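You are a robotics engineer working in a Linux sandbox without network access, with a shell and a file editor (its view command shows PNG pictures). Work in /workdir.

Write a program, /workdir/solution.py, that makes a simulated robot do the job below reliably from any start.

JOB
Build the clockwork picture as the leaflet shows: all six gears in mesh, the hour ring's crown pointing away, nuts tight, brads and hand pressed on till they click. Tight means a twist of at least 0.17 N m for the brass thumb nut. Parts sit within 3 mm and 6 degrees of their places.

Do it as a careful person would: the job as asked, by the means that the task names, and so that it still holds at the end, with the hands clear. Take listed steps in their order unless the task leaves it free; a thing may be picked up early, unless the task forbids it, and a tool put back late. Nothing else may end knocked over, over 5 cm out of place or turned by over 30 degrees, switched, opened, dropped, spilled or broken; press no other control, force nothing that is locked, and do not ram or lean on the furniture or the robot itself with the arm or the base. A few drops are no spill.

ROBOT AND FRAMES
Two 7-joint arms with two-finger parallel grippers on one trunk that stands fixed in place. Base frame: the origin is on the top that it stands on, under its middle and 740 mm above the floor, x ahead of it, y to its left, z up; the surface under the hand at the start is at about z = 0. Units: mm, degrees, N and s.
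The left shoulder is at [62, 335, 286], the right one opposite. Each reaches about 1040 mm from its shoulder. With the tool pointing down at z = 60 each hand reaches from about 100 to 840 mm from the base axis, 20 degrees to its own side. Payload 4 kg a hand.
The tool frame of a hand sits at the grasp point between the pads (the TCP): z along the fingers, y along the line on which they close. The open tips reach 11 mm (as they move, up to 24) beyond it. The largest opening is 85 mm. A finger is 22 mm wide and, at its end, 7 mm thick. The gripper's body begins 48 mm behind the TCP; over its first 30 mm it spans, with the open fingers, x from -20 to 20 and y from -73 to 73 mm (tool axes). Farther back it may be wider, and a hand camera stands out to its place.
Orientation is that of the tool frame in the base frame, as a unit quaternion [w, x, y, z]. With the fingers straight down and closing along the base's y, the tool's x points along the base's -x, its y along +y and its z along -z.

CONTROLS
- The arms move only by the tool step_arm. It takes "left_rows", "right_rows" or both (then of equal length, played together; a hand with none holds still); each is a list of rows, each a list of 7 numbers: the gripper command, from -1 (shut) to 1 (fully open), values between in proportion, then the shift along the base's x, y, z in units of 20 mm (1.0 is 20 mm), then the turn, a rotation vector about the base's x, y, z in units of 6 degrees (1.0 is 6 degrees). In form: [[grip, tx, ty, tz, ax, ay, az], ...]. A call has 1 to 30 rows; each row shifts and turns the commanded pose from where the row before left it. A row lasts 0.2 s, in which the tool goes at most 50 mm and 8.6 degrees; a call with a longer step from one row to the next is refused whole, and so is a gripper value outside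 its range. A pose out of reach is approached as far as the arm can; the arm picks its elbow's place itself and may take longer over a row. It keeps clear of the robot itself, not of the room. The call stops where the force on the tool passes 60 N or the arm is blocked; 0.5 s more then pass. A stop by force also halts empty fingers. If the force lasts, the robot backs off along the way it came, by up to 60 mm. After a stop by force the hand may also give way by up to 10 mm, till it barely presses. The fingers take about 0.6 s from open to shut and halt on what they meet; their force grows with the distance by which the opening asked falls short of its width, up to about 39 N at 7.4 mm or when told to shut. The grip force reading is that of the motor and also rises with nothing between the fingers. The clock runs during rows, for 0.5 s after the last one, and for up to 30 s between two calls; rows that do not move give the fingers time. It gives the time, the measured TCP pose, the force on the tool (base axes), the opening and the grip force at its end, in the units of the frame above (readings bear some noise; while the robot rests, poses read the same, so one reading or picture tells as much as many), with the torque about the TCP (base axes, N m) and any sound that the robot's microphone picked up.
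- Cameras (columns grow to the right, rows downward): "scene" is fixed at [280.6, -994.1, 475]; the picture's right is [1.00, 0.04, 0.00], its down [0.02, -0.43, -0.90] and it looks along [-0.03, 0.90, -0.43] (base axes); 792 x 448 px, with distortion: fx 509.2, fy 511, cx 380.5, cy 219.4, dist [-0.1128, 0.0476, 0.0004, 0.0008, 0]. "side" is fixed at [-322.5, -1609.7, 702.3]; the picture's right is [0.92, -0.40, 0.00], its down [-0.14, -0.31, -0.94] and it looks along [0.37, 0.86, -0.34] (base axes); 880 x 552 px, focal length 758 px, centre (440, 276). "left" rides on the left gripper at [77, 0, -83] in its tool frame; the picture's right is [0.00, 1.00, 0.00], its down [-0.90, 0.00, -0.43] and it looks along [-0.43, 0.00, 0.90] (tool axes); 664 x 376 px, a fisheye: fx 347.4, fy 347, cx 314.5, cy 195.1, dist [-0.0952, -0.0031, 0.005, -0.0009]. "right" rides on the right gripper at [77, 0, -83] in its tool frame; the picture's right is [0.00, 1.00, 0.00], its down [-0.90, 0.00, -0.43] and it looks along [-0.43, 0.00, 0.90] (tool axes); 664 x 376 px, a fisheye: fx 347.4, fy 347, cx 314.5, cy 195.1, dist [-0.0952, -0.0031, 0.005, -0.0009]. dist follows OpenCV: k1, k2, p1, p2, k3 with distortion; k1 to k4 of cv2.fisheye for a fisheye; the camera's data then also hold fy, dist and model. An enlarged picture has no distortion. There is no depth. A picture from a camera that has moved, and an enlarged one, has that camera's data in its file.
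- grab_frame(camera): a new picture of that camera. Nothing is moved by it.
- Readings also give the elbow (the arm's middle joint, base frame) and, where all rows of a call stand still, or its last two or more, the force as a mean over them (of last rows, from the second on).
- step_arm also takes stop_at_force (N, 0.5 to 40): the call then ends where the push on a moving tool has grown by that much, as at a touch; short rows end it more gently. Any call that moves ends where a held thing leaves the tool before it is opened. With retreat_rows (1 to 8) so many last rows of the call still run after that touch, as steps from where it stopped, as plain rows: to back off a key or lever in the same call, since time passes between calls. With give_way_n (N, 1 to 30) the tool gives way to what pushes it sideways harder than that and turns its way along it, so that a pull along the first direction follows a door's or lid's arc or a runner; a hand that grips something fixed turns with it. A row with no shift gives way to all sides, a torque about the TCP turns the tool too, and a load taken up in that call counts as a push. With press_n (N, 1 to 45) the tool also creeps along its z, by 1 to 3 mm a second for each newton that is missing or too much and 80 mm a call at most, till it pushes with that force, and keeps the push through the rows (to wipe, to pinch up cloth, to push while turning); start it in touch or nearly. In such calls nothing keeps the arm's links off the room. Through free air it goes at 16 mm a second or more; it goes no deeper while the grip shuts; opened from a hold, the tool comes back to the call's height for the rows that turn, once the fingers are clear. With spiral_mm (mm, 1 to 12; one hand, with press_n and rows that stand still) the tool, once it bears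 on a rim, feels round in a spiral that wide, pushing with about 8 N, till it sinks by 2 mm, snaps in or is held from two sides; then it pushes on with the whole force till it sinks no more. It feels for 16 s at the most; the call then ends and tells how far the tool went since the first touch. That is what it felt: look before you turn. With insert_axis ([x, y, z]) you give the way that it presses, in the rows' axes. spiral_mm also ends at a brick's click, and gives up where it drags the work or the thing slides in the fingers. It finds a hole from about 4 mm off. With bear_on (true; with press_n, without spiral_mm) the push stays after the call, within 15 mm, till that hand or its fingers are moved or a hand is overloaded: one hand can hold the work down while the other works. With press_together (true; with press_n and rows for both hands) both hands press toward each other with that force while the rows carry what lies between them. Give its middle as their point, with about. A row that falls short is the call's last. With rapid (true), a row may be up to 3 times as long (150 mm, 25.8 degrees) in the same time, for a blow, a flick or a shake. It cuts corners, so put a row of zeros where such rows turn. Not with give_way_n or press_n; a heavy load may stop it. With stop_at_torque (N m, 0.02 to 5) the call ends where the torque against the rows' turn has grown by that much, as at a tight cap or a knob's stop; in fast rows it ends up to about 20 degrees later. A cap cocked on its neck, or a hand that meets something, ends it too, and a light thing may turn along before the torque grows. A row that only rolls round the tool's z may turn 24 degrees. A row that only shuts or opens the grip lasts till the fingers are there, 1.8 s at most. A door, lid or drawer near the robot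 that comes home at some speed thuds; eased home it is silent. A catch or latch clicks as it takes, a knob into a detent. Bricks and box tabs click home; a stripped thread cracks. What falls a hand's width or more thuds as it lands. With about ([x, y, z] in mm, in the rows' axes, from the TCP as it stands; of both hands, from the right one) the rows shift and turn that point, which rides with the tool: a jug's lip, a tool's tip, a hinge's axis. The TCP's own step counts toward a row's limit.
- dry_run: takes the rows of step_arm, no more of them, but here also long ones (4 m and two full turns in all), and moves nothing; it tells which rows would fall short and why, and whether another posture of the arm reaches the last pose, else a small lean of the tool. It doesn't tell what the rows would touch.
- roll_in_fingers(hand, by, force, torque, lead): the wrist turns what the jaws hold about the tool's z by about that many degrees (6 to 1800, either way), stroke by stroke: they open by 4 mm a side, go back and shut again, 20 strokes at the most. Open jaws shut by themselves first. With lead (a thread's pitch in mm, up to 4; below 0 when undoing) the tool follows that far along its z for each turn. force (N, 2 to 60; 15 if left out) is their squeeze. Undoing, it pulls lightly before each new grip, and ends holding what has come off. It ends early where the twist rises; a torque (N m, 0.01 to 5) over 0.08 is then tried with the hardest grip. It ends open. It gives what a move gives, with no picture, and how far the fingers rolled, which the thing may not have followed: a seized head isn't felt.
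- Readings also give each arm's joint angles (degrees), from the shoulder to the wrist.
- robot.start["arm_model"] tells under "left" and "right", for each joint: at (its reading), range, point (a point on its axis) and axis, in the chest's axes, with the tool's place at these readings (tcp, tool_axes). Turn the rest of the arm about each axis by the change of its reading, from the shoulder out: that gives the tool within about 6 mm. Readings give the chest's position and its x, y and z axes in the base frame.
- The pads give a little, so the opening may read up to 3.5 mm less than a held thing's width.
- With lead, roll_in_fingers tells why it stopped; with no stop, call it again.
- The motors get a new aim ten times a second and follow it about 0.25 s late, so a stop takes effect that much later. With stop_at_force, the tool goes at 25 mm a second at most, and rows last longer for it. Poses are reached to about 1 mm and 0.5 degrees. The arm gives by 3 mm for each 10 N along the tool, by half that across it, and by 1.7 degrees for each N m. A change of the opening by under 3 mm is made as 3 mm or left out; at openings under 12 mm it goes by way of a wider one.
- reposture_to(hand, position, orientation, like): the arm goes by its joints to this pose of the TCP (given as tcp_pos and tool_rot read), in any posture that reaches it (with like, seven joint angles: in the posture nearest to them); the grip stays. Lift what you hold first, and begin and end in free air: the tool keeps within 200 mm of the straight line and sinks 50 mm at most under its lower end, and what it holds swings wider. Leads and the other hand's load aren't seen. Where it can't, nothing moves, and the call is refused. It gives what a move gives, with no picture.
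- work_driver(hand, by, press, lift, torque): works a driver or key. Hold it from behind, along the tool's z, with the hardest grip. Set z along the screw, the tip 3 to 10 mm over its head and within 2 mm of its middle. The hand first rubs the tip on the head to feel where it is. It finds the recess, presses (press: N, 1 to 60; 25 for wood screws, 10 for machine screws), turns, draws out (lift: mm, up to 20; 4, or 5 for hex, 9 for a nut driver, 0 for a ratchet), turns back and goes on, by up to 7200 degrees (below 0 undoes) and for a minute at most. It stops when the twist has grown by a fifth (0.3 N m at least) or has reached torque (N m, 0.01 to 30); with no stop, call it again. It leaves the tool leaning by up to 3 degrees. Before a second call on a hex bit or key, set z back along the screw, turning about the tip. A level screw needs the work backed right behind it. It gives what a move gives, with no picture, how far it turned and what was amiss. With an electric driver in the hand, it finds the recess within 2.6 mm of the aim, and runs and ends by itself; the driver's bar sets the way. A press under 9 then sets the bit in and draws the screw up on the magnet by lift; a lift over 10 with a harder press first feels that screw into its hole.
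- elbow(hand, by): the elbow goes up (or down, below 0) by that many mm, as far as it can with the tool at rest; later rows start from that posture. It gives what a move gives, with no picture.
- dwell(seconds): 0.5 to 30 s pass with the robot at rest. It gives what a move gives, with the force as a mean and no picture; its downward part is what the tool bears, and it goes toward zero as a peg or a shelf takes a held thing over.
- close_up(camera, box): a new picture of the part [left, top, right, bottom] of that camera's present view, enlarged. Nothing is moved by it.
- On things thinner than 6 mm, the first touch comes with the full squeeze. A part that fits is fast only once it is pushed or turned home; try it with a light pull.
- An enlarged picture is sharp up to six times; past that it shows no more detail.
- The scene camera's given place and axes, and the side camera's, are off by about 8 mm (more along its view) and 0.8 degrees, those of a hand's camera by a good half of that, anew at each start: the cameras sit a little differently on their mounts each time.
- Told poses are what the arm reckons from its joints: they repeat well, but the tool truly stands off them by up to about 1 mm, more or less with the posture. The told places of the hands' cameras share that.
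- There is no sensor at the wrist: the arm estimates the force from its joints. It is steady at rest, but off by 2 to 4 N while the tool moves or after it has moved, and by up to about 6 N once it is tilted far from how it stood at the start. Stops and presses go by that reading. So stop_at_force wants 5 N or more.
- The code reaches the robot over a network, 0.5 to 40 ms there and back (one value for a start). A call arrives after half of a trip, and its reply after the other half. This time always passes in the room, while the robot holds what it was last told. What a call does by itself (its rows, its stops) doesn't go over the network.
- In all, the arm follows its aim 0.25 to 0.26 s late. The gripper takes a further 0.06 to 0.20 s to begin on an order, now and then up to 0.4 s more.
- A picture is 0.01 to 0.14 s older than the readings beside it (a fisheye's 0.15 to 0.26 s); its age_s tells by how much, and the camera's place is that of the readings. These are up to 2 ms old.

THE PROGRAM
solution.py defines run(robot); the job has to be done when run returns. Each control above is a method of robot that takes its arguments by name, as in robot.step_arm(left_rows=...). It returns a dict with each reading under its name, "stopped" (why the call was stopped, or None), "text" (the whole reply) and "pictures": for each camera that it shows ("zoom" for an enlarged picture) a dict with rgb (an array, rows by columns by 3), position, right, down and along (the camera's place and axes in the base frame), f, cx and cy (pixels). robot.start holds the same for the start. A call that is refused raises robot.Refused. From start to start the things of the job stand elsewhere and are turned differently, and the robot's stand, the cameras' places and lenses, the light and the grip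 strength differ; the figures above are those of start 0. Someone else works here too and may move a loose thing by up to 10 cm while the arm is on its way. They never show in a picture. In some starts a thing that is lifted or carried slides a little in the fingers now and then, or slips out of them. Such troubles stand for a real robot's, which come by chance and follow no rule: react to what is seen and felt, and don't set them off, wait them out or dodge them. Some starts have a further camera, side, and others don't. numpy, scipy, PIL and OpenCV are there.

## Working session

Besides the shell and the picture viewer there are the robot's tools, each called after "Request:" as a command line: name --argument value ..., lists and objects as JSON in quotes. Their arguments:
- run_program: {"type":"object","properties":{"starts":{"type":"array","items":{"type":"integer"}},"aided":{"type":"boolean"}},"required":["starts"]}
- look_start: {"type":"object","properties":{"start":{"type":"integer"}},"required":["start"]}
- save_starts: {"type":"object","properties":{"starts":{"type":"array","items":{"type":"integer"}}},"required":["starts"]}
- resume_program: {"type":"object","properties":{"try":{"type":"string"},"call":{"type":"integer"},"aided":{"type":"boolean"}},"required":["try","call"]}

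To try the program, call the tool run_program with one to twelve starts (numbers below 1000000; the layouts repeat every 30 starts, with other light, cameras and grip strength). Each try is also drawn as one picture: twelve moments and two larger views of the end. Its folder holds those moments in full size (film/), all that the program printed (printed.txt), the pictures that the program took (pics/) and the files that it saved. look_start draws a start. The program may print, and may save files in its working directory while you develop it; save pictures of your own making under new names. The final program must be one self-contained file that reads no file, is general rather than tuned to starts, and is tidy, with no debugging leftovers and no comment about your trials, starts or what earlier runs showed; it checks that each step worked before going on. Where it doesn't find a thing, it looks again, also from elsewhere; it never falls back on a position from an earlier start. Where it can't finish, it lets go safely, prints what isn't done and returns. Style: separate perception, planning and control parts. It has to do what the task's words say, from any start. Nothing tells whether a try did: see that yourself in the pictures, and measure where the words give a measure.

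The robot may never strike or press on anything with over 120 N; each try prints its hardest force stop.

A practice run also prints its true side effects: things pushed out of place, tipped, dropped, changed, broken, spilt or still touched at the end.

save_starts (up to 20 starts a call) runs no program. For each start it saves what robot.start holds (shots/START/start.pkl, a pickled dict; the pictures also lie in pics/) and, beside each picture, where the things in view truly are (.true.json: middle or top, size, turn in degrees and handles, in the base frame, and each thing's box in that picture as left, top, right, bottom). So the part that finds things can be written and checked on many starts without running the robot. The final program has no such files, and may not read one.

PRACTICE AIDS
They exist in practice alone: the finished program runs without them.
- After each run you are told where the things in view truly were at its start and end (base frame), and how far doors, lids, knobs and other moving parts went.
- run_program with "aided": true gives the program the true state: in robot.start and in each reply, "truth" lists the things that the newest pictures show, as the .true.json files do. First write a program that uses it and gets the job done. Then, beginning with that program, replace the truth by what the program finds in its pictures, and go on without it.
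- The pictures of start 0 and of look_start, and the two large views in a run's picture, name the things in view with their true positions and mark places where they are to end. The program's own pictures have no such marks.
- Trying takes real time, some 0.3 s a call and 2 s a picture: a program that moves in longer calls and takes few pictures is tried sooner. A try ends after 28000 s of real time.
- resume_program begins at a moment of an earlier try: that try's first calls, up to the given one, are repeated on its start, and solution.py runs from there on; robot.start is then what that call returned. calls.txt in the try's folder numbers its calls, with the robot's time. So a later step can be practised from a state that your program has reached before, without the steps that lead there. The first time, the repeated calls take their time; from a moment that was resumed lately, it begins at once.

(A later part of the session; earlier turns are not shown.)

```bash
cd /workdir; for s in 0 1 2 3; do echo "=== $s"; grep -nE "Setback|skipped|again \(.*[1-9][0-9]\.|spiral|mount|leaflet|found|left the tool" runs/023_start$s/printed.txt | grep -v "again (array(\[ *-\?[01]\.[0-9 ]*, *-\?[01]\.[0-9 ]*, *-[0-9]" | cut -c1-210 | head -34; done
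```

```text
=== 0
1:[21] leaflet 1.38
2:[29] mount [-0.37 -0.34  4.95  0.19  0.02  0.14] [314.78 -99.96  18.     0.     0.    -0.04] 0.07 [20, 21, 20, 20]
3:[29] leaflet 1.41
24:[71] mount [ 4.95 -1.13  1.24  0.31 -0.5  -0.02] [314.97 -99.47  18.     0.     0.    -0.29] 0.08 [21, 20, 21, 20]
25:[71] leaflet 1.44
45:[104] found 17 [504.48 -23.62   0.     0.     0.    -2.  ]
207:[357]   spiral -1.08 [ 0.36 -0.27] None
228:Setback: the hour ring does not show in the fingers
232:Setback: the hour ring does not show in the fingers
260:Setback: the nut does not come tight
268:Setback: the nut does not come tight
276:Setback: the nut does not come tight
284:Setback: the nut does not come tight
292:Setback: the nut does not come tight
300:Setback: the nut does not come tight
308:Setback: the nut does not come tight
316:Setback: the nut does not come tight
328:<run_path>.Setback: the brass thumb nut could not be fitted
=== 1
1:[21] leaflet 1.17
2:[29] mount [1.98 0.08 6.64 0.13 0.08 0.17] [315.06 100.63  18.     0.     0.     0.03] 0.07 [20, 20, 21, 20]
3:[29] leaflet 1.3
27:[75] mount [-0.41  5.62 -3.74 -0.1   0.36  0.39] [314.3  100.72  18.     0.     0.     0.11] 0.06 [20, 21, 20, 20]
28:[75] leaflet 1.52
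48:[107] found 17 [501.78 188.79   0.     0.     0.     1.  ]
202:[344]   spiral -0.21 [-0.98  0.75] stopped in row 2 (left hand): it sank and bears again, or is held from two sides; the commanded pose is now the measured one
223:Setback: the hour ring does not show in the fingers
227:Setback: the hour ring does not show in the fingers
234:Setback: the hour ring does not show in the fingers
238:Setback: the hour ring does not show in the fingers
245:Setback: the hour ring does not show in the fingers
249:Setback: the hour ring does not show in the fingers
256:Setback: the hour ring does not show in the fingers
260:Setback: the hour ring does not show in the fingers
272:<run_path>.Setback: the hour ring could not be fitted
=== 2
1:[23] leaflet 2.12
2:[31] mount [ 3.42  3.69 -0.73 -0.14 -0.05 -0.22] [ 264.78 -100.09   18.      0.      0.     -0.14] 0.08 [21, 21, 20, 22]
3:[31] leaflet 2.23
28:[77] mount [-2.38  2.34 -7.59  0.44  0.05  0.06] [265.03 -99.84  18.     0.     0.    -0.25] 0.07 [21, 21, 21, 20]
29:[77] leaflet 2.33
52:[112] found 17 [373.56 -19.05   0.     0.     0.    -2.  ]
237:Setback: the hour ring does not show in the fingers
241:Setback: the hour ring does not show in the fingers
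248:Setback: the hour ring does not show in the fingers
252:Setback: the hour ring does not show in the fingers
259:Setback: the hour ring does not show in the fingers
263:Setback: the hour ring does not show in the fingers
270:Setback: the hour ring does not show in the fingers
274:Setback: the hour ring does not show in the fingers
286:<run_path>.Setback: the hour ring could not be fitted
=== 3
1:[22] leaflet 1.6
2:[30] mount [ 1.72  7.14  0.7  -0.15 -0.27 -0.38] [265.25 149.74  18.     0.     0.     0.04] 0.08 [21, 21, 20, 20]
3:[30] leaflet 1.73
31:[79] mount [ 6.11  0.91 -0.36  0.48 -0.08  0.06] [265.03 149.77  18.     0.     0.     0.05] 0.06 [20, 21, 21, 20]
32:[79] leaflet 1.88
56:[116] found 17 [409.76 194.82   0.     0.     0.    -3.  ]
201:[350]     again (array([-208.7 , -116.56,    0.8 ]), array([  -0.04,   -0.68, -144.12]))
253:Setback: the hour ring does not show in the fingers
257:Setback: the hour ring does not show in the fingers
264:Setback: the hour ring does not show in the fingers
268:Setback: the hour ring does not show in the fingers
275:Setback: the hour ring does not show in the fingers
279:Setback: the hour ring does not show in the fingers
286:Setback: the hour ring does not show in the fingers
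290:Setback: the hour ring does not show in the fingers
302:<run_path>.Setback: the hour ring could not be fitted
```

```bash
cd /workdir; grep -n "step 14" runs/023_start0/printed.txt; sed -n '/step 14/,$p' runs/023_start0/printed.txt | cut -c1-200 | head -50
```

```text
245:[412] == step 14 brass thumb nut t 731.9
[412] == step 14 brass thumb nut t 731.9
[415]   lies brass thumb nut right [154.14 -18.31   0.05   0.     0.02  -8.12] 1.0 0.78 [  73.23  324.82   51.76 -121.24    0.  ]
[417]     feel [-0.34 -0.1  -0.9 ] [0.6, 0.8, -0.5] None
[418]   opening 24.3 [-0.24 -0.1  -0.9 ]
[419]   held [ 0.21 -0.24 26.54] [ 0.42  0.15 -0.02  0.02 -0.02 -0.12] 1.0 0.65
[422]   board [ 315.12 -100.35   18.11   -0.07    0.08   -0.2 ]
[423]   held [ 0.63 -0.09 26.53] [-0.3  -0.19  0.07  0.02 -0.32  0.12] 0.96 0.62
[425]     feel [0.01 0.14 7.05] [0.2, 1.0, -0.4] stopped in row 13 (right hand): the force on the tool changed by as mu
[425]   short 6.05
[427]     roll 1440.0 0.3 [368.9 -29.   67.6] 940.0 6 None [ 44.   428.79  91.88 145.87   0.16]
[428]     roll 1440.0 0.3 [368.6 -28.   66.8] 900.0 6 None [ 44.9  430.04  91.07 144.86   0.66]
[429]     roll 1272.92 0.3 [368.5 -27.6  66.3] 336.0 5 the twist at the wrist rose to the torque asked for [  44.77  431.59   90.59 -148.74   -0.19]
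[430]     roll 1092.92 0.3 [368.6 -27.4  66.4] 2.0 2 the twist at the wrist rose to the torque asked for [  44.78  431.89   90.69 -152.76   -0.18]
[431]     roll 1128.92 0.3 [368.7 -28.2  66.4] 61.0 3 the twist at the wrist rose to the torque asked for [ 44.72 433.22  90.68 -38.19  -0.08]
[432]     roll 1128.92 0.3 [369.2 -28.2  66.1] 361.0 5 the twist at the wrist rose to the torque asked for [ 44.74 434.92  90.37 -40.27   0.03]
Setback: the nut does not come tight
[432] == setback t 1022.2
[433]     roll 1020.92 0.3 [369.2 -28.2  66. ] 0.0 2 the twist at the wrist rose to the torque asked for [ 44.61 434.12  90.28 -41.87   0.01]
[434]     roll 984.92 0.3 [369.4 -28.4  66.1] 21.0 2 the twist at the wrist rose to the torque asked for [ 44.45 434.88  90.38 -64.04   0.02]
[435]     roll 1020.92 0.3 [368.7 -28.3  66.7] 175.0 5 the twist at the wrist rose to the torque asked for [ 44.32 435.54  90.97 -64.94   0.35]
[436]     roll 1236.92 0.3 [368.8 -28.4  66.7] 12.0 2 the twist at the wrist rose to the torque asked for [ 44.26 434.63  90.98 -82.8    0.17]
[437]     roll 1236.92 0.3 [368.6 -28.2  66.6] 36.0 2 the twist at the wrist rose to the torque asked for [  44.22  434.1    90.89 -130.66   -0.15]
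[438]     roll 1200.92 0.3 [368.2 -28.3  66.8] 441.0 5 the twist at the wrist rose to the torque asked for [ 43.95 434.81  91.06 -42.69   0.92]
Setback: the nut does not come tight
[438] == setback t 1173.0
[439]     roll 1272.92 0.3 [368.6 -28.2  66.7] 1.0 2 the twist at the wrist rose to the torque asked for [ 43.97 435.57  90.96 -43.63   0.92]
[440]     roll 1236.92 0.3 [369.5 -27.9  66.9] 171.0 4 the twist at the wrist rose to the torque asked for [ 43.92 437.28  91.15 -44.38   1.03]
[441]     roll 1308.92 0.3 [369.2 -28.4  67.4] 340.0 7 the twist at the wrist rose to the torque asked for [ 43.65 436.6   91.62 -47.66   1.26]
[442]     roll 1440.0 0.3 [368.8 -27.8  68. ] 237.0 7 the twist at the wrist rose to the torque asked for [ 44.08 433.52  92.29  58.1   -0.21]
[443]     roll 1440.0 0.3 [368.9 -27.9  68. ] 15.0 2 the twist at the wrist rose to the torque asked for [ 44.04 431.94  92.29  41.5   -0.31]
[444]     roll 1440.0 0.3 [368.8 -27.8  67.9] 1.0 2 the twist at the wrist rose to the torque asked for [ 44.23 431.33  92.2   40.1   -0.24]
Setback: the nut does not come tight
[444] == setback t 1358.6
[445]     roll 1440.0 0.3 [368.7 -27.8  67.8] 1.0 2 the twist at the wrist rose to the torque asked for [ 44.32 431.28  92.1   39.6   -0.16]
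[446]     roll 1440.0 0.3 [368.8 -28.2  68.2] 263.0 5 the twist at the wrist rose to the torque asked for [ 44.41 432.18  92.5  -51.52  -0.01]
[447]     roll 1440.0 0.3 [369.1 -28.3  68.2] 1.0 2 the twist at the wrist rose to the torque asked for [ 44.43 431.93  92.5  -54.53  -0.12]
[448]     roll 1440.0 0.3 [368.4 -28.1  69.1] 220.0 5 the twist at the wrist rose to the torque asked for [ 44.58 431.73  93.4   78.29   0.26]
[449]     roll 1440.0 0.3 [368.7 -28.4  69. ] 16.0 2 the twist at the wrist rose to the torque asked for [ 44.51 431.37  93.3   57.26   0.18]
[450]     roll 1440.0 0.3 [368.4 -28.6  69.4] 271.0 5 the twist at the wrist rose to the torque asked for [ 44.7  430.92  93.69 -35.53  -0.32]
Setback: the nut does not come tight
[450] == setback t 1510.9
[451]     roll 1440.0 0.3 [368.4 -28.4  69.5] 15.0 2 the twist at the wrist rose to the torque asked for [ 44.6  431.41  93.8  -53.55  -0.25]
[452]     roll 1440.0 0.3 [368.6 -28.4  69.5] 1.0 2 the twist at the wrist rose to the torque asked for [ 44.57 432.49  93.79 -57.54  -0.15]
[453]     roll 1440.0 0.3 [368.8 -28.4  69.7] 21.0 2 the twist at the wrist rose to the torque asked for [ 44.44 431.84  94.   -81.28  -0.14]
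[454]     roll 1440.0 0.3 [368.7 -28.4  69.6] 1.0 2 the twist at the wrist rose to the torque asked for [ 44.52 431.71  93.9  -99.55  -0.26]
[455]     roll 1440.0 0.3 [368.7 -28.4  69.6] 2.0 2 the twist at the wrist rose to the torque asked for [  44.45  431.92   93.9  -102.44   -0.16]
[456]     roll 1440.0 0.3 [368.6 -28.3  69.7] 16.0 2 the twist at the wrist rose to the torque asked for [  44.45  432.05   94.   -123.58   -0.16]
Setback: the nut does not come tight
[456] == setback t 1583.4
[457]     roll 1440.0 0.3 [368.5 -28.2  70.3] 104.0 5 the twist at the wrist rose to the torque asked for [ 44.55 432.04  94.6  -54.31  -0.13]
```

```bash
cd /workdir; sed -n 192,215p runs/023_start3/printed.txt | cut -c1-200; sed -n 340,356p runs/023_start3/calls.txt; ls runs/023_start3/ | tr '\n' ' '; sed -n 222,246p runs/023_start0/printed.txt | cut -c1-190; grep -h "again" runs/023_start*/printed.txt | awk '{print}' | cut -c1-120 | sort | uniq | wc -l
```

```text
[336]     heard snap
[336]   press 25 [ 0.75  0.16 -0.8 ] [-2.7, -8.0, 26.3]
[337]     again (array([ -0.7,   0.2, -12.7]), array([0., 0., 0.]))
[339]   board [265.16 149.93  17.89  -0.04  -0.02   0.07]
[340]   seat [-0.04  0.21 -0.04  0.36  0.21 -0.18] 1.0 0.49
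[340] == step 10 enamel brad t 600.1
[344]   lies enamel brad left [  44.96 -242.28    0.05    0.01    0.     12.42] 0.9 0.68 [-104.14  474.79   16.53 -123.2    28.  ]
[346]     feel [-0.38  0.38 -0.36] [-0.9, 0.0, 0.8] None
[347]   opening 15.9 [-0.48 -0.12 -0.06]
[350]     again (array([-208.7 , -116.56,    0.8 ]), array([  -0.04,   -0.68, -144.12]))
[353]     feel [-0.1  -0.26  1.95] [-1.0, -0.1, 4.7] None
[358]   lies enamel brad right [145.59 -59.51   0.03  -0.01  -0.   164.95] 0.96 0.7 [ 72.46 283.05  50.5  -57.39   0.  ]
[360]     feel [ 0.31  0.51 -0.23] [-1.1, -0.4, -1.9] None
[361]   opening 15.9 [ 0.21  0.51 -0.33]
[362]   held [-0.22  0.4  26.07] [-0.08 -0.36 -0.08 -0.    0.05 -0.08] 0.97 0.56
[365]   board [265.64 149.4   17.74  -0.03   0.02   0.03]
[366]   held [-0.3   0.04 25.99] [ 0.62 -0.06 -0.67  0.    0.31  0.04] 0.93 0.52
[368]     feel [0.11 0.53 2.8 ] [-0.2, -1.1, 4.5] None
[368]   short 1.8
[372]     feel [0.39 0.21 2.3 ] [-0.3, -0.7, 5.0] None
[373]     heard snap
[373]   press 25 [ 0.19  0.41 -0.8 ] [-1.9, -7.2, 26.8]
[374]     again (array([ -0.2,   0.1, -12.8]), array([ 0., -0.,  0.]))
[376]   board [265.38 149.78  17.99  -0.06   0.02   0.08]
340 600.2 s close_up
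341 606.1 s step_arm
342 613.7 s step_arm
343 617.3 s step_arm
344 617.3 s close_up
345 618.9 s step_arm
346 622.0 s step_arm
347 623.2 s step_arm
348 625.1 s step_arm
349 630.6 s step_arm
350 632.1 s step_arm
351 636.9 s step_arm
352 638.4 s step_arm
353 642.3 s step_arm
354 643.4 s step_arm
355 645.4 s step_arm
356 650.7 s step_arm
calls.txt film film.png log.pkl pics printed.txt solution.py state_116.pkl state_146.pkl state_162.pkl state_189.pkl state_207.pkl state_223.pkl state_241.pkl state_262.pkl state_285.pkl state_306.pkl state_340.pkl state_377.pkl state_406.pkl state_436.pkl state_446.pkl state_449.pkl state_462.pkl state_466.pkl state_477.pkl state_481.pkl state_492.pkl state_496.pkl [379]   seat [ 0.1  -0.26 -0.28 -0.09  0.22  1.6 ] 0.83 0.62
[379] == step 13 hour ring t 664.1
[381]   lies hour ring left [268.09 195.78   8.84  -0.02   0.19  88.43] 0.86 0.64 [-43.05 282.61  53.05 -48.38  -0.06]
[383]     feel [0.06 0.18 0.38] [0.2, -0.7, -1.0] None
[384]   opening 20.0 [0.06 0.18 0.38]
[385]   held [-57.27  -0.06  20.24] [ 1.29 -0.29 -0.71 -0.11  1.22  0.2 ] 0.79 0.1
Setback: the hour ring does not show in the fingers
[385] == setback t 675.1
[388]   board [ 315.01 -100.14   17.64   -0.02   -0.04   -0.42]
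[389]   held [-57.27  -0.06  20.24] [ 0.37 -0.1   0.62 -0.03  1.05 -0.08] 0.83 0.11
Setback: the hour ring does not show in the fingers
[389] == setback t 680.9
[393]     feel [0.25 0.14 6.08] [-0.8, 0.0, -1.2] stopped in row 17 (left hand): the force on the tool changed by as muc
[398]   lies hour ring left [ 283.16 -340.66    0.     -0.11   -0.03 -120.35] 0.84 0.84 [-67.87 669.66  49.22 -52.55   0.  ]
[400]     feel [-0.31 -0.66 -0.82] [0.7, -1.2, -0.9] None
[401]   opening 20.0 [-0.31 -0.66 -0.72]
[402]   held [56.78 -0.09 24.2 ] [-0.35 -0.04  0.14 -0.03  0.05  0.21] 0.81 0.74
[405]   board [ 314.99 -100.02   18.06   -0.07    0.11   -0.46]
[406]   held [56.43 -0.14 24.33] [-0.14  0.08  0.21 -0.09  0.09 -0.01] 0.82 0.74
[408]     feel [-0.06  0.07  0.95] [0.4, -0.3, -1.3] None
[408]   short -0.05
[411]   board [314.89 -99.98  17.98  -0.05   0.1   -0.45]
[412]   seat [ 0.06 -0.35  0.15 -0.03 -0.44 -0.02] 0.78 0.78
[412] == step 14 brass thumb nut t 731.9
[415]   lies brass thumb nut right [154.14 -18.31   0.05   0.     0.02  -8.12] 1.0 0.78 [  73.23  324.82   51.76 -121.24    0.  ]
23
```

```bash
cd /workdir; for k in "held" "seat" "lies"; do echo $k; grep -h " $k " runs/023_start*/printed.txt | python -c "
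import sys,re,numpy as np
q=[]
for l in sys.stdin:
    m=re.findall(r'\] ([01]\.\d+) ([01]\.\d+)',l)
    if m: q.append([float(x) for x in m[0]])
q=np.array(q); q=q[q[:,1]>0.14]; print(len(q),np.percentile(q[:,0],[0,2,10,50]),np.percentile(q[:,1],[0,2,10,50]))"; done; grep -h "short\|press " runs/023_start*/printed.txt | cut -c1-70 | awk '{$1=""; print}' | awk '{printf "%s |", $0} END {print ""}' | cut -c1-3500
```

```text
held
109 [0.81   0.8216 0.87   0.95  ] [0.48 0.48 0.5  0.54]
seat
53 [0.77 0.78 0.81 0.93] [0.43   0.4608 0.5    0.66  ]
lies
81 [0.78  0.796 0.83  0.95 ] [0.55  0.576 0.64  0.74 ]
 short 0.04 | short -0.13 | short -0.3 | short -0.09 | short -0.74 | short -0.53 | short 1.18 | press 25 [ 0.17 0.13 -0.9 ] [-4.7, 7.1, 25.5] | short 1.73 | press 25 [ 0.51 -0.29 -0.7 ] [-1.6, 7.6, 25.1] | short 1.71 | press 25 [ 0.87 -0.4 -0.7 ] [-0.9, 5.5, 23.2] | short 1.93 | press 25 [ 0.31 -0.9 -0.8 ] [-3.8, 7.0, 25.1] | short 1.83 | press 25 [ 0.35 -0.39 -0.9 ] [-3.4, 7.3, 24.2] | short -1.08 | short -0.28 | short -0.05 | short 6.05 | short 0.8 | short -0.54 | short -0.48 | short -0.41 | short -0.48 | short -0.41 | short 1.91 | press 25 [ 0.52 0.28 -0.4 ] [-3.0, -7.0, 24.6] | short 1.19 | press 25 [ 0.07 -0.44 -0.9 ] [-2.0, 4.3, 26.1] | short 1.1 | press 25 [ 0.69 0.08 -0.3 ] [-1.0, -6.3, 25.4] | short 1.76 | press 25 [ 0.99 -0.86 -0.9 ] [-0.7, 4.5, 25.1] | short 1.75 | press 25 [ 0.51 0.72 -0.3 ] [-3.3, -5.4, 26.9] | short -0.21 | short -0.25 | short -0.39 | short -0.88 | short -0.03 | short -0.6 | short -0.72 | short -0.39 | short 1.75 | press 25 [ 0.5 -1.01 -0.1 ] [-0.7, 7.2, 24.2] | short 2.02 | press 25 [ 0.65 0.82 -0.8 ] [-3.0, -3.1, 23.5] | short 1.77 | press 25 [-0.05 -1.19 0. ] [-1.6, 7.5, 24.4] | short 1.84 | press 25 [ 0.27 -0.66 0.1 ] [-0.4, 7.4, 25.0] | short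 1.66 | press 25 [ 0.82 -1.41 0. ] [-0.6, 8.7, 25.1] | short 0.19 | short -0.47 | short 0.26 | short -0.4 | short -0.62 | short -0.34 | short -0.14 | short -0.46 | short 1.87 | press 25 [-0.09 0.52 -0.8 ] [-2.3, -6.7, 24.9] | short 1.57 | press 25 [ 0.71 -0.19 0.6 ] [-1.5, 2.6, 25.0] | press 35 [ 0.51 0.31 -0.7 ] [-3.0, 3.0, 35.8] | short 1.96 | press 25 [-0.21 -0.3 -0.6 ] [-2.8, 4.2, 24.5] | short 1.4 | press 25 [ 0.75 0.16 -0.8 ] [-2.7, -8.0, 26.3] | short 1.8 | press 25 [ 0.19 0.41 -0.8 ] [-1.9, -7.2, 26.8] | short 0.24 | short 0.29 |
```

```bash
cd /workdir && ls -la . src dev runs && wc -l src/*.py && cat src/a_geometry.py src/b_kit.py
```

```text
.:
total 36
drwxr-xr-x  8 agent agent 4096 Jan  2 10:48 .
drwxr-xr-x 22 root  root  4096 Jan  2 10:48 ..
drwxr-xr-x  3 agent agent 4096 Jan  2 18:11 dev
drwxr-xr-x  2 agent agent 4096 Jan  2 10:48 pics
drwxr-xr-x 30 agent agent 4096 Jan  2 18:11 runs
drwxr-xr-x 12 agent agent 4096 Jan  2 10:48 shots
-rw-r--r--  1 agent agent   72 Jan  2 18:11 solution.py
drwxr-xr-x  2 agent agent 4096 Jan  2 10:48 src
drwxr-xr-x  3 agent agent 4096 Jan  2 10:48 start0

dev:
total 824
drwxr-xr-x 3 agent agent   4096 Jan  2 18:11 .
drwxr-xr-x 8 agent agent   4096 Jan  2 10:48 ..
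drwxr-xr-x 2 agent agent   4096 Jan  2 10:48 __pycache__
-rw-r--r-- 1 agent agent   1417 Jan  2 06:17 ba0.py
-rw-r--r-- 1 agent agent   1675 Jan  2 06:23 ba1.py
-rw-r--r-- 1 agent agent   1028 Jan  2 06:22 ba2.py
-rw-r--r-- 1 agent agent    626 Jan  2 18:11 build.py
-rw-r--r-- 1 agent agent   1461 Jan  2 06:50 leaf.py
-rw-r--r-- 1 agent agent   3670 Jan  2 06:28 lib0.py
-rw-r--r-- 1 agent agent   2553 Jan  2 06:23 meas.py
-rw-r--r-- 1 agent agent   1527 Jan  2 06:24 meas2.py
-rw-r--r-- 1 agent agent    592 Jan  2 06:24 meas3.py
-rw-r--r-- 1 agent agent   1799 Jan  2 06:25 meas4.py
-rw-r--r-- 1 agent agent    836 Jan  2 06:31 mont.py
-rw-r--r-- 1 agent agent  12380 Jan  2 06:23 obs.pkl
-rw-r--r-- 1 agent agent    398 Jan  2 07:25 off.py
-rw-r--r-- 1 agent agent 721140 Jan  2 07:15 rows.pkl
-rw-r--r-- 1 agent agent    333 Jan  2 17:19 sub.py
-rw-r--r-- 1 agent agent   1223 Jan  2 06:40 t1.py
-rw-r--r-- 1 agent agent   1329 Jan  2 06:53 t2.py
-rw-r--r-- 1 agent agent   1182 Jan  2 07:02 t3.py
-rw-r--r-- 1 agent agent    831 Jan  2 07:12 t3b.py
-rw-r--r-- 1 agent agent    811 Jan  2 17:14 t4.py
-rw-r--r-- 1 agent agent   1082 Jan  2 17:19 t5.py
-rw-r--r-- 1 agent agent   1872 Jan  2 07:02 tl.py
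-rw-r--r-- 1 agent agent   2725 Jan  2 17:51 wrap.py
-rw-r--r-- 1 agent agent    743 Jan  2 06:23 x.pkl

runs:
total 120
drwxr-xr-x 30 agent agent 4096 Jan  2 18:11 .
drwxr-xr-x  8 agent agent 4096 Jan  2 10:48 ..
drwxr-xr-x  2 agent agent 4096 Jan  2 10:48 002_start4
drwxr-xr-x  2 agent agent 4096 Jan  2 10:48 003_start4
drwxr-xr-x  2 agent agent 4096 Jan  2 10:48 004_start4
drwxr-xr-x  2 agent agent 4096 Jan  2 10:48 005_start4
drwxr-xr-x  2 agent agent 4096 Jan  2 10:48 006_start4
drwxr-xr-x  2 agent agent 4096 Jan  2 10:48 007_start4
drwxr-xr-x  2 agent agent 4096 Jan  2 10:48 008_start4
drwxr-xr-x  2 agent agent 4096 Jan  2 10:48 009_start6
drwxr-xr-x  2 agent agent 4096 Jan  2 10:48 010_start6
drwxr-xr-x  2 agent agent 4096 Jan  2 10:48 011_start6
drwxr-xr-x  2 agent agent 4096 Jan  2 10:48 012_start0
drwxr-xr-x  2 agent agent 4096 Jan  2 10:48 012_start1
drwxr-xr-x  2 agent agent 4096 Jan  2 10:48 012_start3
drwxr-xr-x  2 agent agent 4096 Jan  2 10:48 012_start8
drwxr-xr-x  2 agent agent 4096 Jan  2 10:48 013_start6
drwxr-xr-x  2 agent agent 4096 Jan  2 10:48 014_start6
drwxr-xr-x  2 agent agent 4096 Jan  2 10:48 015_start6
drwxr-xr-x  4 agent agent 4096 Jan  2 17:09 016_start6
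drwxr-xr-x  4 agent agent 4096 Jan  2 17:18 017_start6
drwxr-xr-x  4 agent agent 4096 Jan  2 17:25 018_start6
drwxr-xr-x  4 agent agent 4096 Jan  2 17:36 019_start6
drwxr-xr-x  4 agent agent 4096 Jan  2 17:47 020_start6
drwxr-xr-x  4 agent agent 4096 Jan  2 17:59 021_start6
drwxr-xr-x  4 agent agent 4096 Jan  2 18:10 022_start6
drwxr-xr-x  4 agent agent 4096 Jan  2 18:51 023_start0
drwxr-xr-x  4 agent agent 4096 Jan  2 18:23 023_start1
drwxr-xr-x  4 agent agent 4096 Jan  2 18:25 023_start2
drwxr-xr-x  4 agent agent 4096 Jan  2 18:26 023_start3

src:
total 96
drwxr-xr-x 2 agent agent  4096 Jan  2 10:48 .
drwxr-xr-x 8 agent agent  4096 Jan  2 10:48 ..
-rw-r--r-- 1 agent agent  2562 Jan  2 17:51 a_geometry.py
-rw-r--r-- 1 agent agent  8140 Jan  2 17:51 b_kit.py
-rw-r--r-- 1 agent agent 13161 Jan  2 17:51 c_view.py
-rw-r--r-- 1 agent agent  8530 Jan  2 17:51 d_scene.py
-rw-r--r-- 1 agent agent  3220 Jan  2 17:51 e_reach.py
-rw-r--r-- 1 agent agent 12596 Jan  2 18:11 f_plan.py
-rw-r--r-- 1 agent agent  6489 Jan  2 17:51 g_control.py
-rw-r--r-- 1 agent agent 18436 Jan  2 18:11 h_job.py
   98 src/a_geometry.py
  154 src/b_kit.py
  250 src/c_view.py
  155 src/d_scene.py
   63 src/e_reach.py
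  261 src/f_plan.py
  147 src/g_control.py
  398 src/h_job.py
 1526 total
"""Builds the clockwork picture: gears, brads, spacers, hour ring, thumb nuts and hand, in the leaflet's order.

Parts of this file: geometry, the kit, perception, planning, control, the job.
Lengths are in mm and angles in degrees; a pose is a 4 x 4 matrix.
"""
import copy
import functools
import itertools
from dataclasses import dataclass, field

import cv2
import numpy as np
from numpy.lib.stride_tricks import sliding_window_view
from scipy.optimize import least_squares
from scipy.spatial.transform import Rotation

# ======================================================================== geometry

UP = np.array([0.0, 0.0, 1.0])


def turn(vector):
    """Rotation matrix of a rotation vector."""
    return cv2.Rodrigues(np.radians(np.asarray(vector, float)))[0]


def turn_vector(rotation):
    return Rotation.from_matrix(rotation).as_rotvec(degrees=True)


def pose_of(position, rotation=np.eye(3)):
    pose = np.eye(4)
    pose[:3, :3], pose[:3, 3] = rotation, position
    return pose


def upright(position, yaw=0.0):
    return pose_of(position, turn(UP * yaw))


def moved(pose, shift):
    return pose_of(pose[:3, 3] + shift, pose[:3, :3])


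def at_height(pose, height):
    return moved(pose, UP * (height - pose[2, 3]))


def nudged(pose, change):
    """The pose shifted and turned along its own axes by six numbers."""
    return pose @ pose_of(change[:3], turn(change[3:]))


def apply(pose, points):
    return np.asarray(points, float) @ pose[:3, :3].T + pose[:3, 3]


def inverse(pose):
    return pose_of(-pose[:3, :3].T @ pose[:3, 3], pose[:3, :3].T)


def difference(start, goal):
    """The shift and the turn that lead from one pose to another."""
    return goal[:3, 3] - start[:3, 3], turn_vector(goal[:3, :3] @ start[:3, :3].T)


def bearing(vector):
    return float(np.degrees(np.arctan2(vector[1], vector[0])))


def heading(angle):
    return np.array([np.cos(np.radians(angle)), np.sin(np.radians(angle)), 0.0])


def yaw_of(pose):
    return bearing(pose[:, 0])


def lean_of(pose):
    return float(np.degrees(np.arccos(np.clip(pose[2, 2], -1, 1))))


def wrap(angle, period=360.0):
    return (angle + period / 2) % period - period / 2


def apart(a, b):
    """Level distance between two points."""
    return float(np.hypot(a[0] - b[0], a[1] - b[1]))


def box_points(xs, ys, zs):
    return np.array(list(itertools.product(xs, ys, zs)), float)


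def drum_points(centre, radius, bottom, top):
    return np.array([heading(angle) * radius + [*centre[:2], z] for angle in range(0, 360, 30) for z in (bottom, top)])


# ======================================================================== the kit

RIM, FOOT = 0.0, 1.0  # a foot edge shows only on the side that faces the camera


def circle(radius, z, kind=RIM, centre=(0, 0), count=48, span=(0, 360)):
    """Edge samples, one a row: point, outward normal, kind."""
    normals = np.array([heading(a) for a in span[0] + (np.arange(count) + 0.5) * (span[1] - span[0]) / count])
    return np.c_[normals * radius + [*centre, z], normals, np.full(count, kind)]


def outline(corners, z, kind=RIM, spacing=1.6):
    """Edge samples along a line of corners that runs anticlockwise."""
    rows = []
    for a, b in zip(np.array(corners[:-1], float), np.array(corners[1:], float)):
        length = np.linalg.norm(b - a)
        count = max(1, round(length / spacing))
        normal = np.array([b[1] - a[1], a[0] - b[0]]) / length
        rows += [[*(a + (b - a) * (k + 0.5) / count), z, *normal, 0, kind] for k in range(count)]
    return np.array(rows)


def mirrored(half):
    return [(x, -y) for x, y in half] + [(x, y) for x, y in half[::-1] if y]


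def repeated(sector, count):
    """The corners of one sector, repeated all the way round."""
    corners = [(turn(UP * 360 * k / count) @ [x, y, 0])[:2] for k in range(count) for x, y in sector]
    return corners + corners[:1]


@dataclass(eq=False)
class Shape:
    """A kind of part in its own frame, whose origin is the middle of its underside."""
    name: str
    colour: str
    swatch: tuple       # radius and height of a circle that shows its colour
    radius: float
    height: float
    period: float       # the turn after which it looks the same; 0 if it is round
    face: float         # the height of its most telling edges
    edges: np.ndarray
    posts: list         # upright cylinders (x, y, radius, top) that together cover it
    grip_width: float
    grip_height: float  # how far above its underside the fingertips end
    bosses: tuple = ()  # cylinders (radius, bottom, top) that hide edges behind them


def gear(name, colour, teeth, arbor=False):
    pitch = 1.5 * teeth
    root, hub, height = pitch - 3.75, 22.0 if arbor else 14.0, 28.0 if arbor else 14.0
    tooth = mirrored([(root - 0.05, 1.92), (pitch, 1.4), (pitch + 2.42, 0.62)])
    edges = [outline(repeated(tooth, teeth), 5.9, spacing=2.2), circle(7.3, hub), circle(8.0, hub - 0.7)]
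    edges.append(circle(3.1, height, count=24) if arbor else circle(2.85, hub, count=32))
    if teeth > 10:
        edges.append(circle(root - 1.7, 5.9))
    return Shape(name, colour, swatch=(5.8, hub), radius=pitch + 2.5, height=height, period=360 / teeth, face=5.9,
                 edges=np.vstack(edges), posts=[(0, 0, pitch + 2.5, 6.0), (0, 0, 8.0, height)], grip_width=16.0,
                 grip_height=7.5, bosses=((8.0, 6.0, hub - 0.7),) + ((4.0, hub, 27.5),) * arbor)


def hour_ring():
    """The crown lies on the x axis."""
    edges = [circle(radius, 5.0, count=30, span=(start + 14, start + 166))
             for radius in (44.85, 42.25) for start in (0, 180)]
    edges += [circle(radius, 5.0, count=56) for radius in (29.0, 31.7)]
    edges += [circle(3.8, 5.0, centre=(x, 0), count=20) for x in (-53, 53)]
    edges += [circle(9.8, 5.0, centre=(-53, 0), count=26, span=(60, 300))]
    edges += [circle(9.8, 5.0, centre=(53, 0), count=7, span=span) for span in ((50, 120), (240, 310))]
    edges += [outline(mirrored([(61.0, 6.7), (73.7, 11.0), (69.2, 4.7), (75.8, 0)]), 5.0, spacing=1.2)]
    posts = [(0, 0, 45.0, 5.0), (-53, 0, 10.0, 5.0), (53, 0, 10.0, 5.0), (66, 0, 13.0, 5.0)]
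    return Shape("hour ring", "ivory", swatch=(43.5, 5.0), radius=76.0, height=5.0, period=360, face=5.0,
                 edges=np.vstack(edges), posts=posts, grip_width=19.6, grip_height=0.7)


def enamel_brad():
    rosette = repeated([(8.25, 0), (7.53, 2.02)], 12)
    edges = [outline(rosette, 8.2, spacing=1.0), circle(8.0, 0, FOOT), circle(1.3, 10.4, count=12)]
    return Shape("enamel brad", "red", swatch=(4.0, 9.5), radius=8.3, height=11.0, period=30, face=8.2,
                 edges=np.vstack(edges), posts=[(0, 0, 8.3, 11.0)], grip_width=16.0, grip_height=2.0)


def spacer():
    edges = [circle(7.5, 14.0), circle(3.45, 14.0, count=40), circle(7.5, 0, FOOT)]
    return Shape("copper spacer", "copper", swatch=(5.5, 14.0), radius=7.5, height=14.0, period=0, face=14.0,
                 edges=np.vstack(edges), posts=[(0, 0, 7.5, 14.0)], grip_width=15.0, grip_height=3.5)


def thumb_nut():
    knurl = repeated([(12.82, 0), (12.1, 1.59)], 24)
    edges = [outline(knurl, 12.95), circle(3.34, 14.0), outline(knurl, 4.4, FOOT)]
    return Shape("brass thumb nut", "brass", swatch=(7.0, 14.0), radius=12.8, height=14.0, period=15, face=13.0,
                 edges=np.vstack(edges), posts=[(0, 0, 12.8, 14.0)], grip_width=25.0, grip_height=3.5)


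def clock_hand():
    """The pointer lies on the x axis."""
    pointer = mirrored([(8.5, 1.6), (22.7, 1.25), (25.5, 5.0), (37.5, 0)])
    edges = [circle(8.0, 9.0), circle(8.0, 0, FOOT, count=32), outline(pointer, 2.0, spacing=1.2)]
    return Shape("clock hand", "black", swatch=(4.0, 10.5), radius=38.0, height=11.0, period=360, face=9.0,
                 edges=np.vstack(edges), posts=[(0, 0, 8.0, 11.0), (16, 0, 8.0, 2.0), (30, 0, 8.0, 2.0)],
                 grip_width=16.0, grip_height=2.5, bosses=((8.0, 0.0, 9.0),))


GEARS = [gear("largest brass gear", "brass", 20, arbor=True), gear("large pewter gear", "pewter", 18),
         gear("smallest copper gear", "copper", 10), gear("medium brass gear", "brass", 14),
         gear("small pewter gear", "pewter", 12), gear("broad copper gear", "copper", 16)]
BRAD, SPACER, RING, NUT, HAND = enamel_brad(), spacer(), hour_ring(), thumb_nut(), clock_hand()
KIT = {**{shape: 1 for shape in GEARS}, BRAD: 5, SPACER: 2, RING: 1, NUT: 2, HAND: 1}
LUG = 53.0  # from the ring's middle to its holes
BATTEN_TOP = 9.0  # the ring comes on two battens
BATTENS = box_points((-24, 24), range(-40, 41, 8), (0,))

# Colours as log ratios to the table's: red to green, blue to green, and green itself.
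COLOURS = {"brass": (0.12, -0.45, 0.0), "pewter": (-0.05, 0.12, 0.25), "copper": (0.36, -0.24, -0.25),
           "red": (0.8, 0.1, -0.7), "ivory": (-0.03, 0.06, 0.35), "black": (-0.05, 0.16, -1.0)}
COLOUR_SPREAD = (0.17, 0.12, 0.42)

# The board's frame lies in the middle of its face: x away from the robot, y to the left.
BOARD_TOP = 18.0
BOARD_HALF = np.array([80.0, 130.0])
PINS = [(0.0, 72.0), (12.04, 15.37), (-23.1, -9.24), (-32.65, -44.88), (5.3, -57.21), (31.71, -91.02)]
STUDS = [(53.0, 72.0), (-53.0, 72.0)]
RIVETS = box_points((-72, 72), [y for y in range(-120, 121, 20) if y not in (60, 80)], (0,))


@dataclass(eq=False)
class Place:
    """Where a part belongs on the board."""
    shape: Shape
    point: tuple
    seat: float   # the height of its underside when it is home
    mouth: float  # the height of the top of what it goes onto
    rest: float = 2.0   # how far above its seat it may stop when it is slipped on
    fast: bool = False  # whether it ends fixed to the board


STEPS = ([Place(shape, pin, 20.0, 39.0 if shape is GEARS[0] else 41.0) for shape, pin in zip(GEARS, PINS)]
         + [Place(BRAD, pin, 34.5, 41.0, rest=4.0, fast=True) for pin in PINS[1:]]
         + [Place(SPACER, stud, 18.0, 50.0) for stud in STUDS]
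         + [Place(RING, PINS[0], 32.0, 50.0)]
         + [Place(NUT, stud, 37.0, 50.0, rest=9.0, fast=True) for stud in STUDS]
         + [Place(HAND, PINS[0], 42.0, 48.0, rest=4.0, fast=True)])
GEAR_THICKNESS = 6.0
THREAD_PITCH = 1.0
NUT_TORQUE, NUT_PROOF = 0.3, 0.22  # N m; both lie well above what is asked, as the wrist's reading scatters

# The leaflet's frame lies under the middle of its lower edge. Its teal patches are counted from its top left corner.
LEAFLET_WIDTH, LEAFLET_LENGTH, LEAFLET_LEAN, EASEL_DEPTH = 408.0, 295.0, 32.0, 200.0
LEAFLET_PATCHES = [(14, 80, 63, 103), (95, 399, 60, 115), (9, 145, 148, 199), (170, 237, 150, 185),
                   (248, 315, 150, 185), (326, 393, 150, 185), (14, 80, 235, 270), (95, 165, 240, 283),
                   (172, 272, 218, 272), (286, 393, 216, 280)]
```

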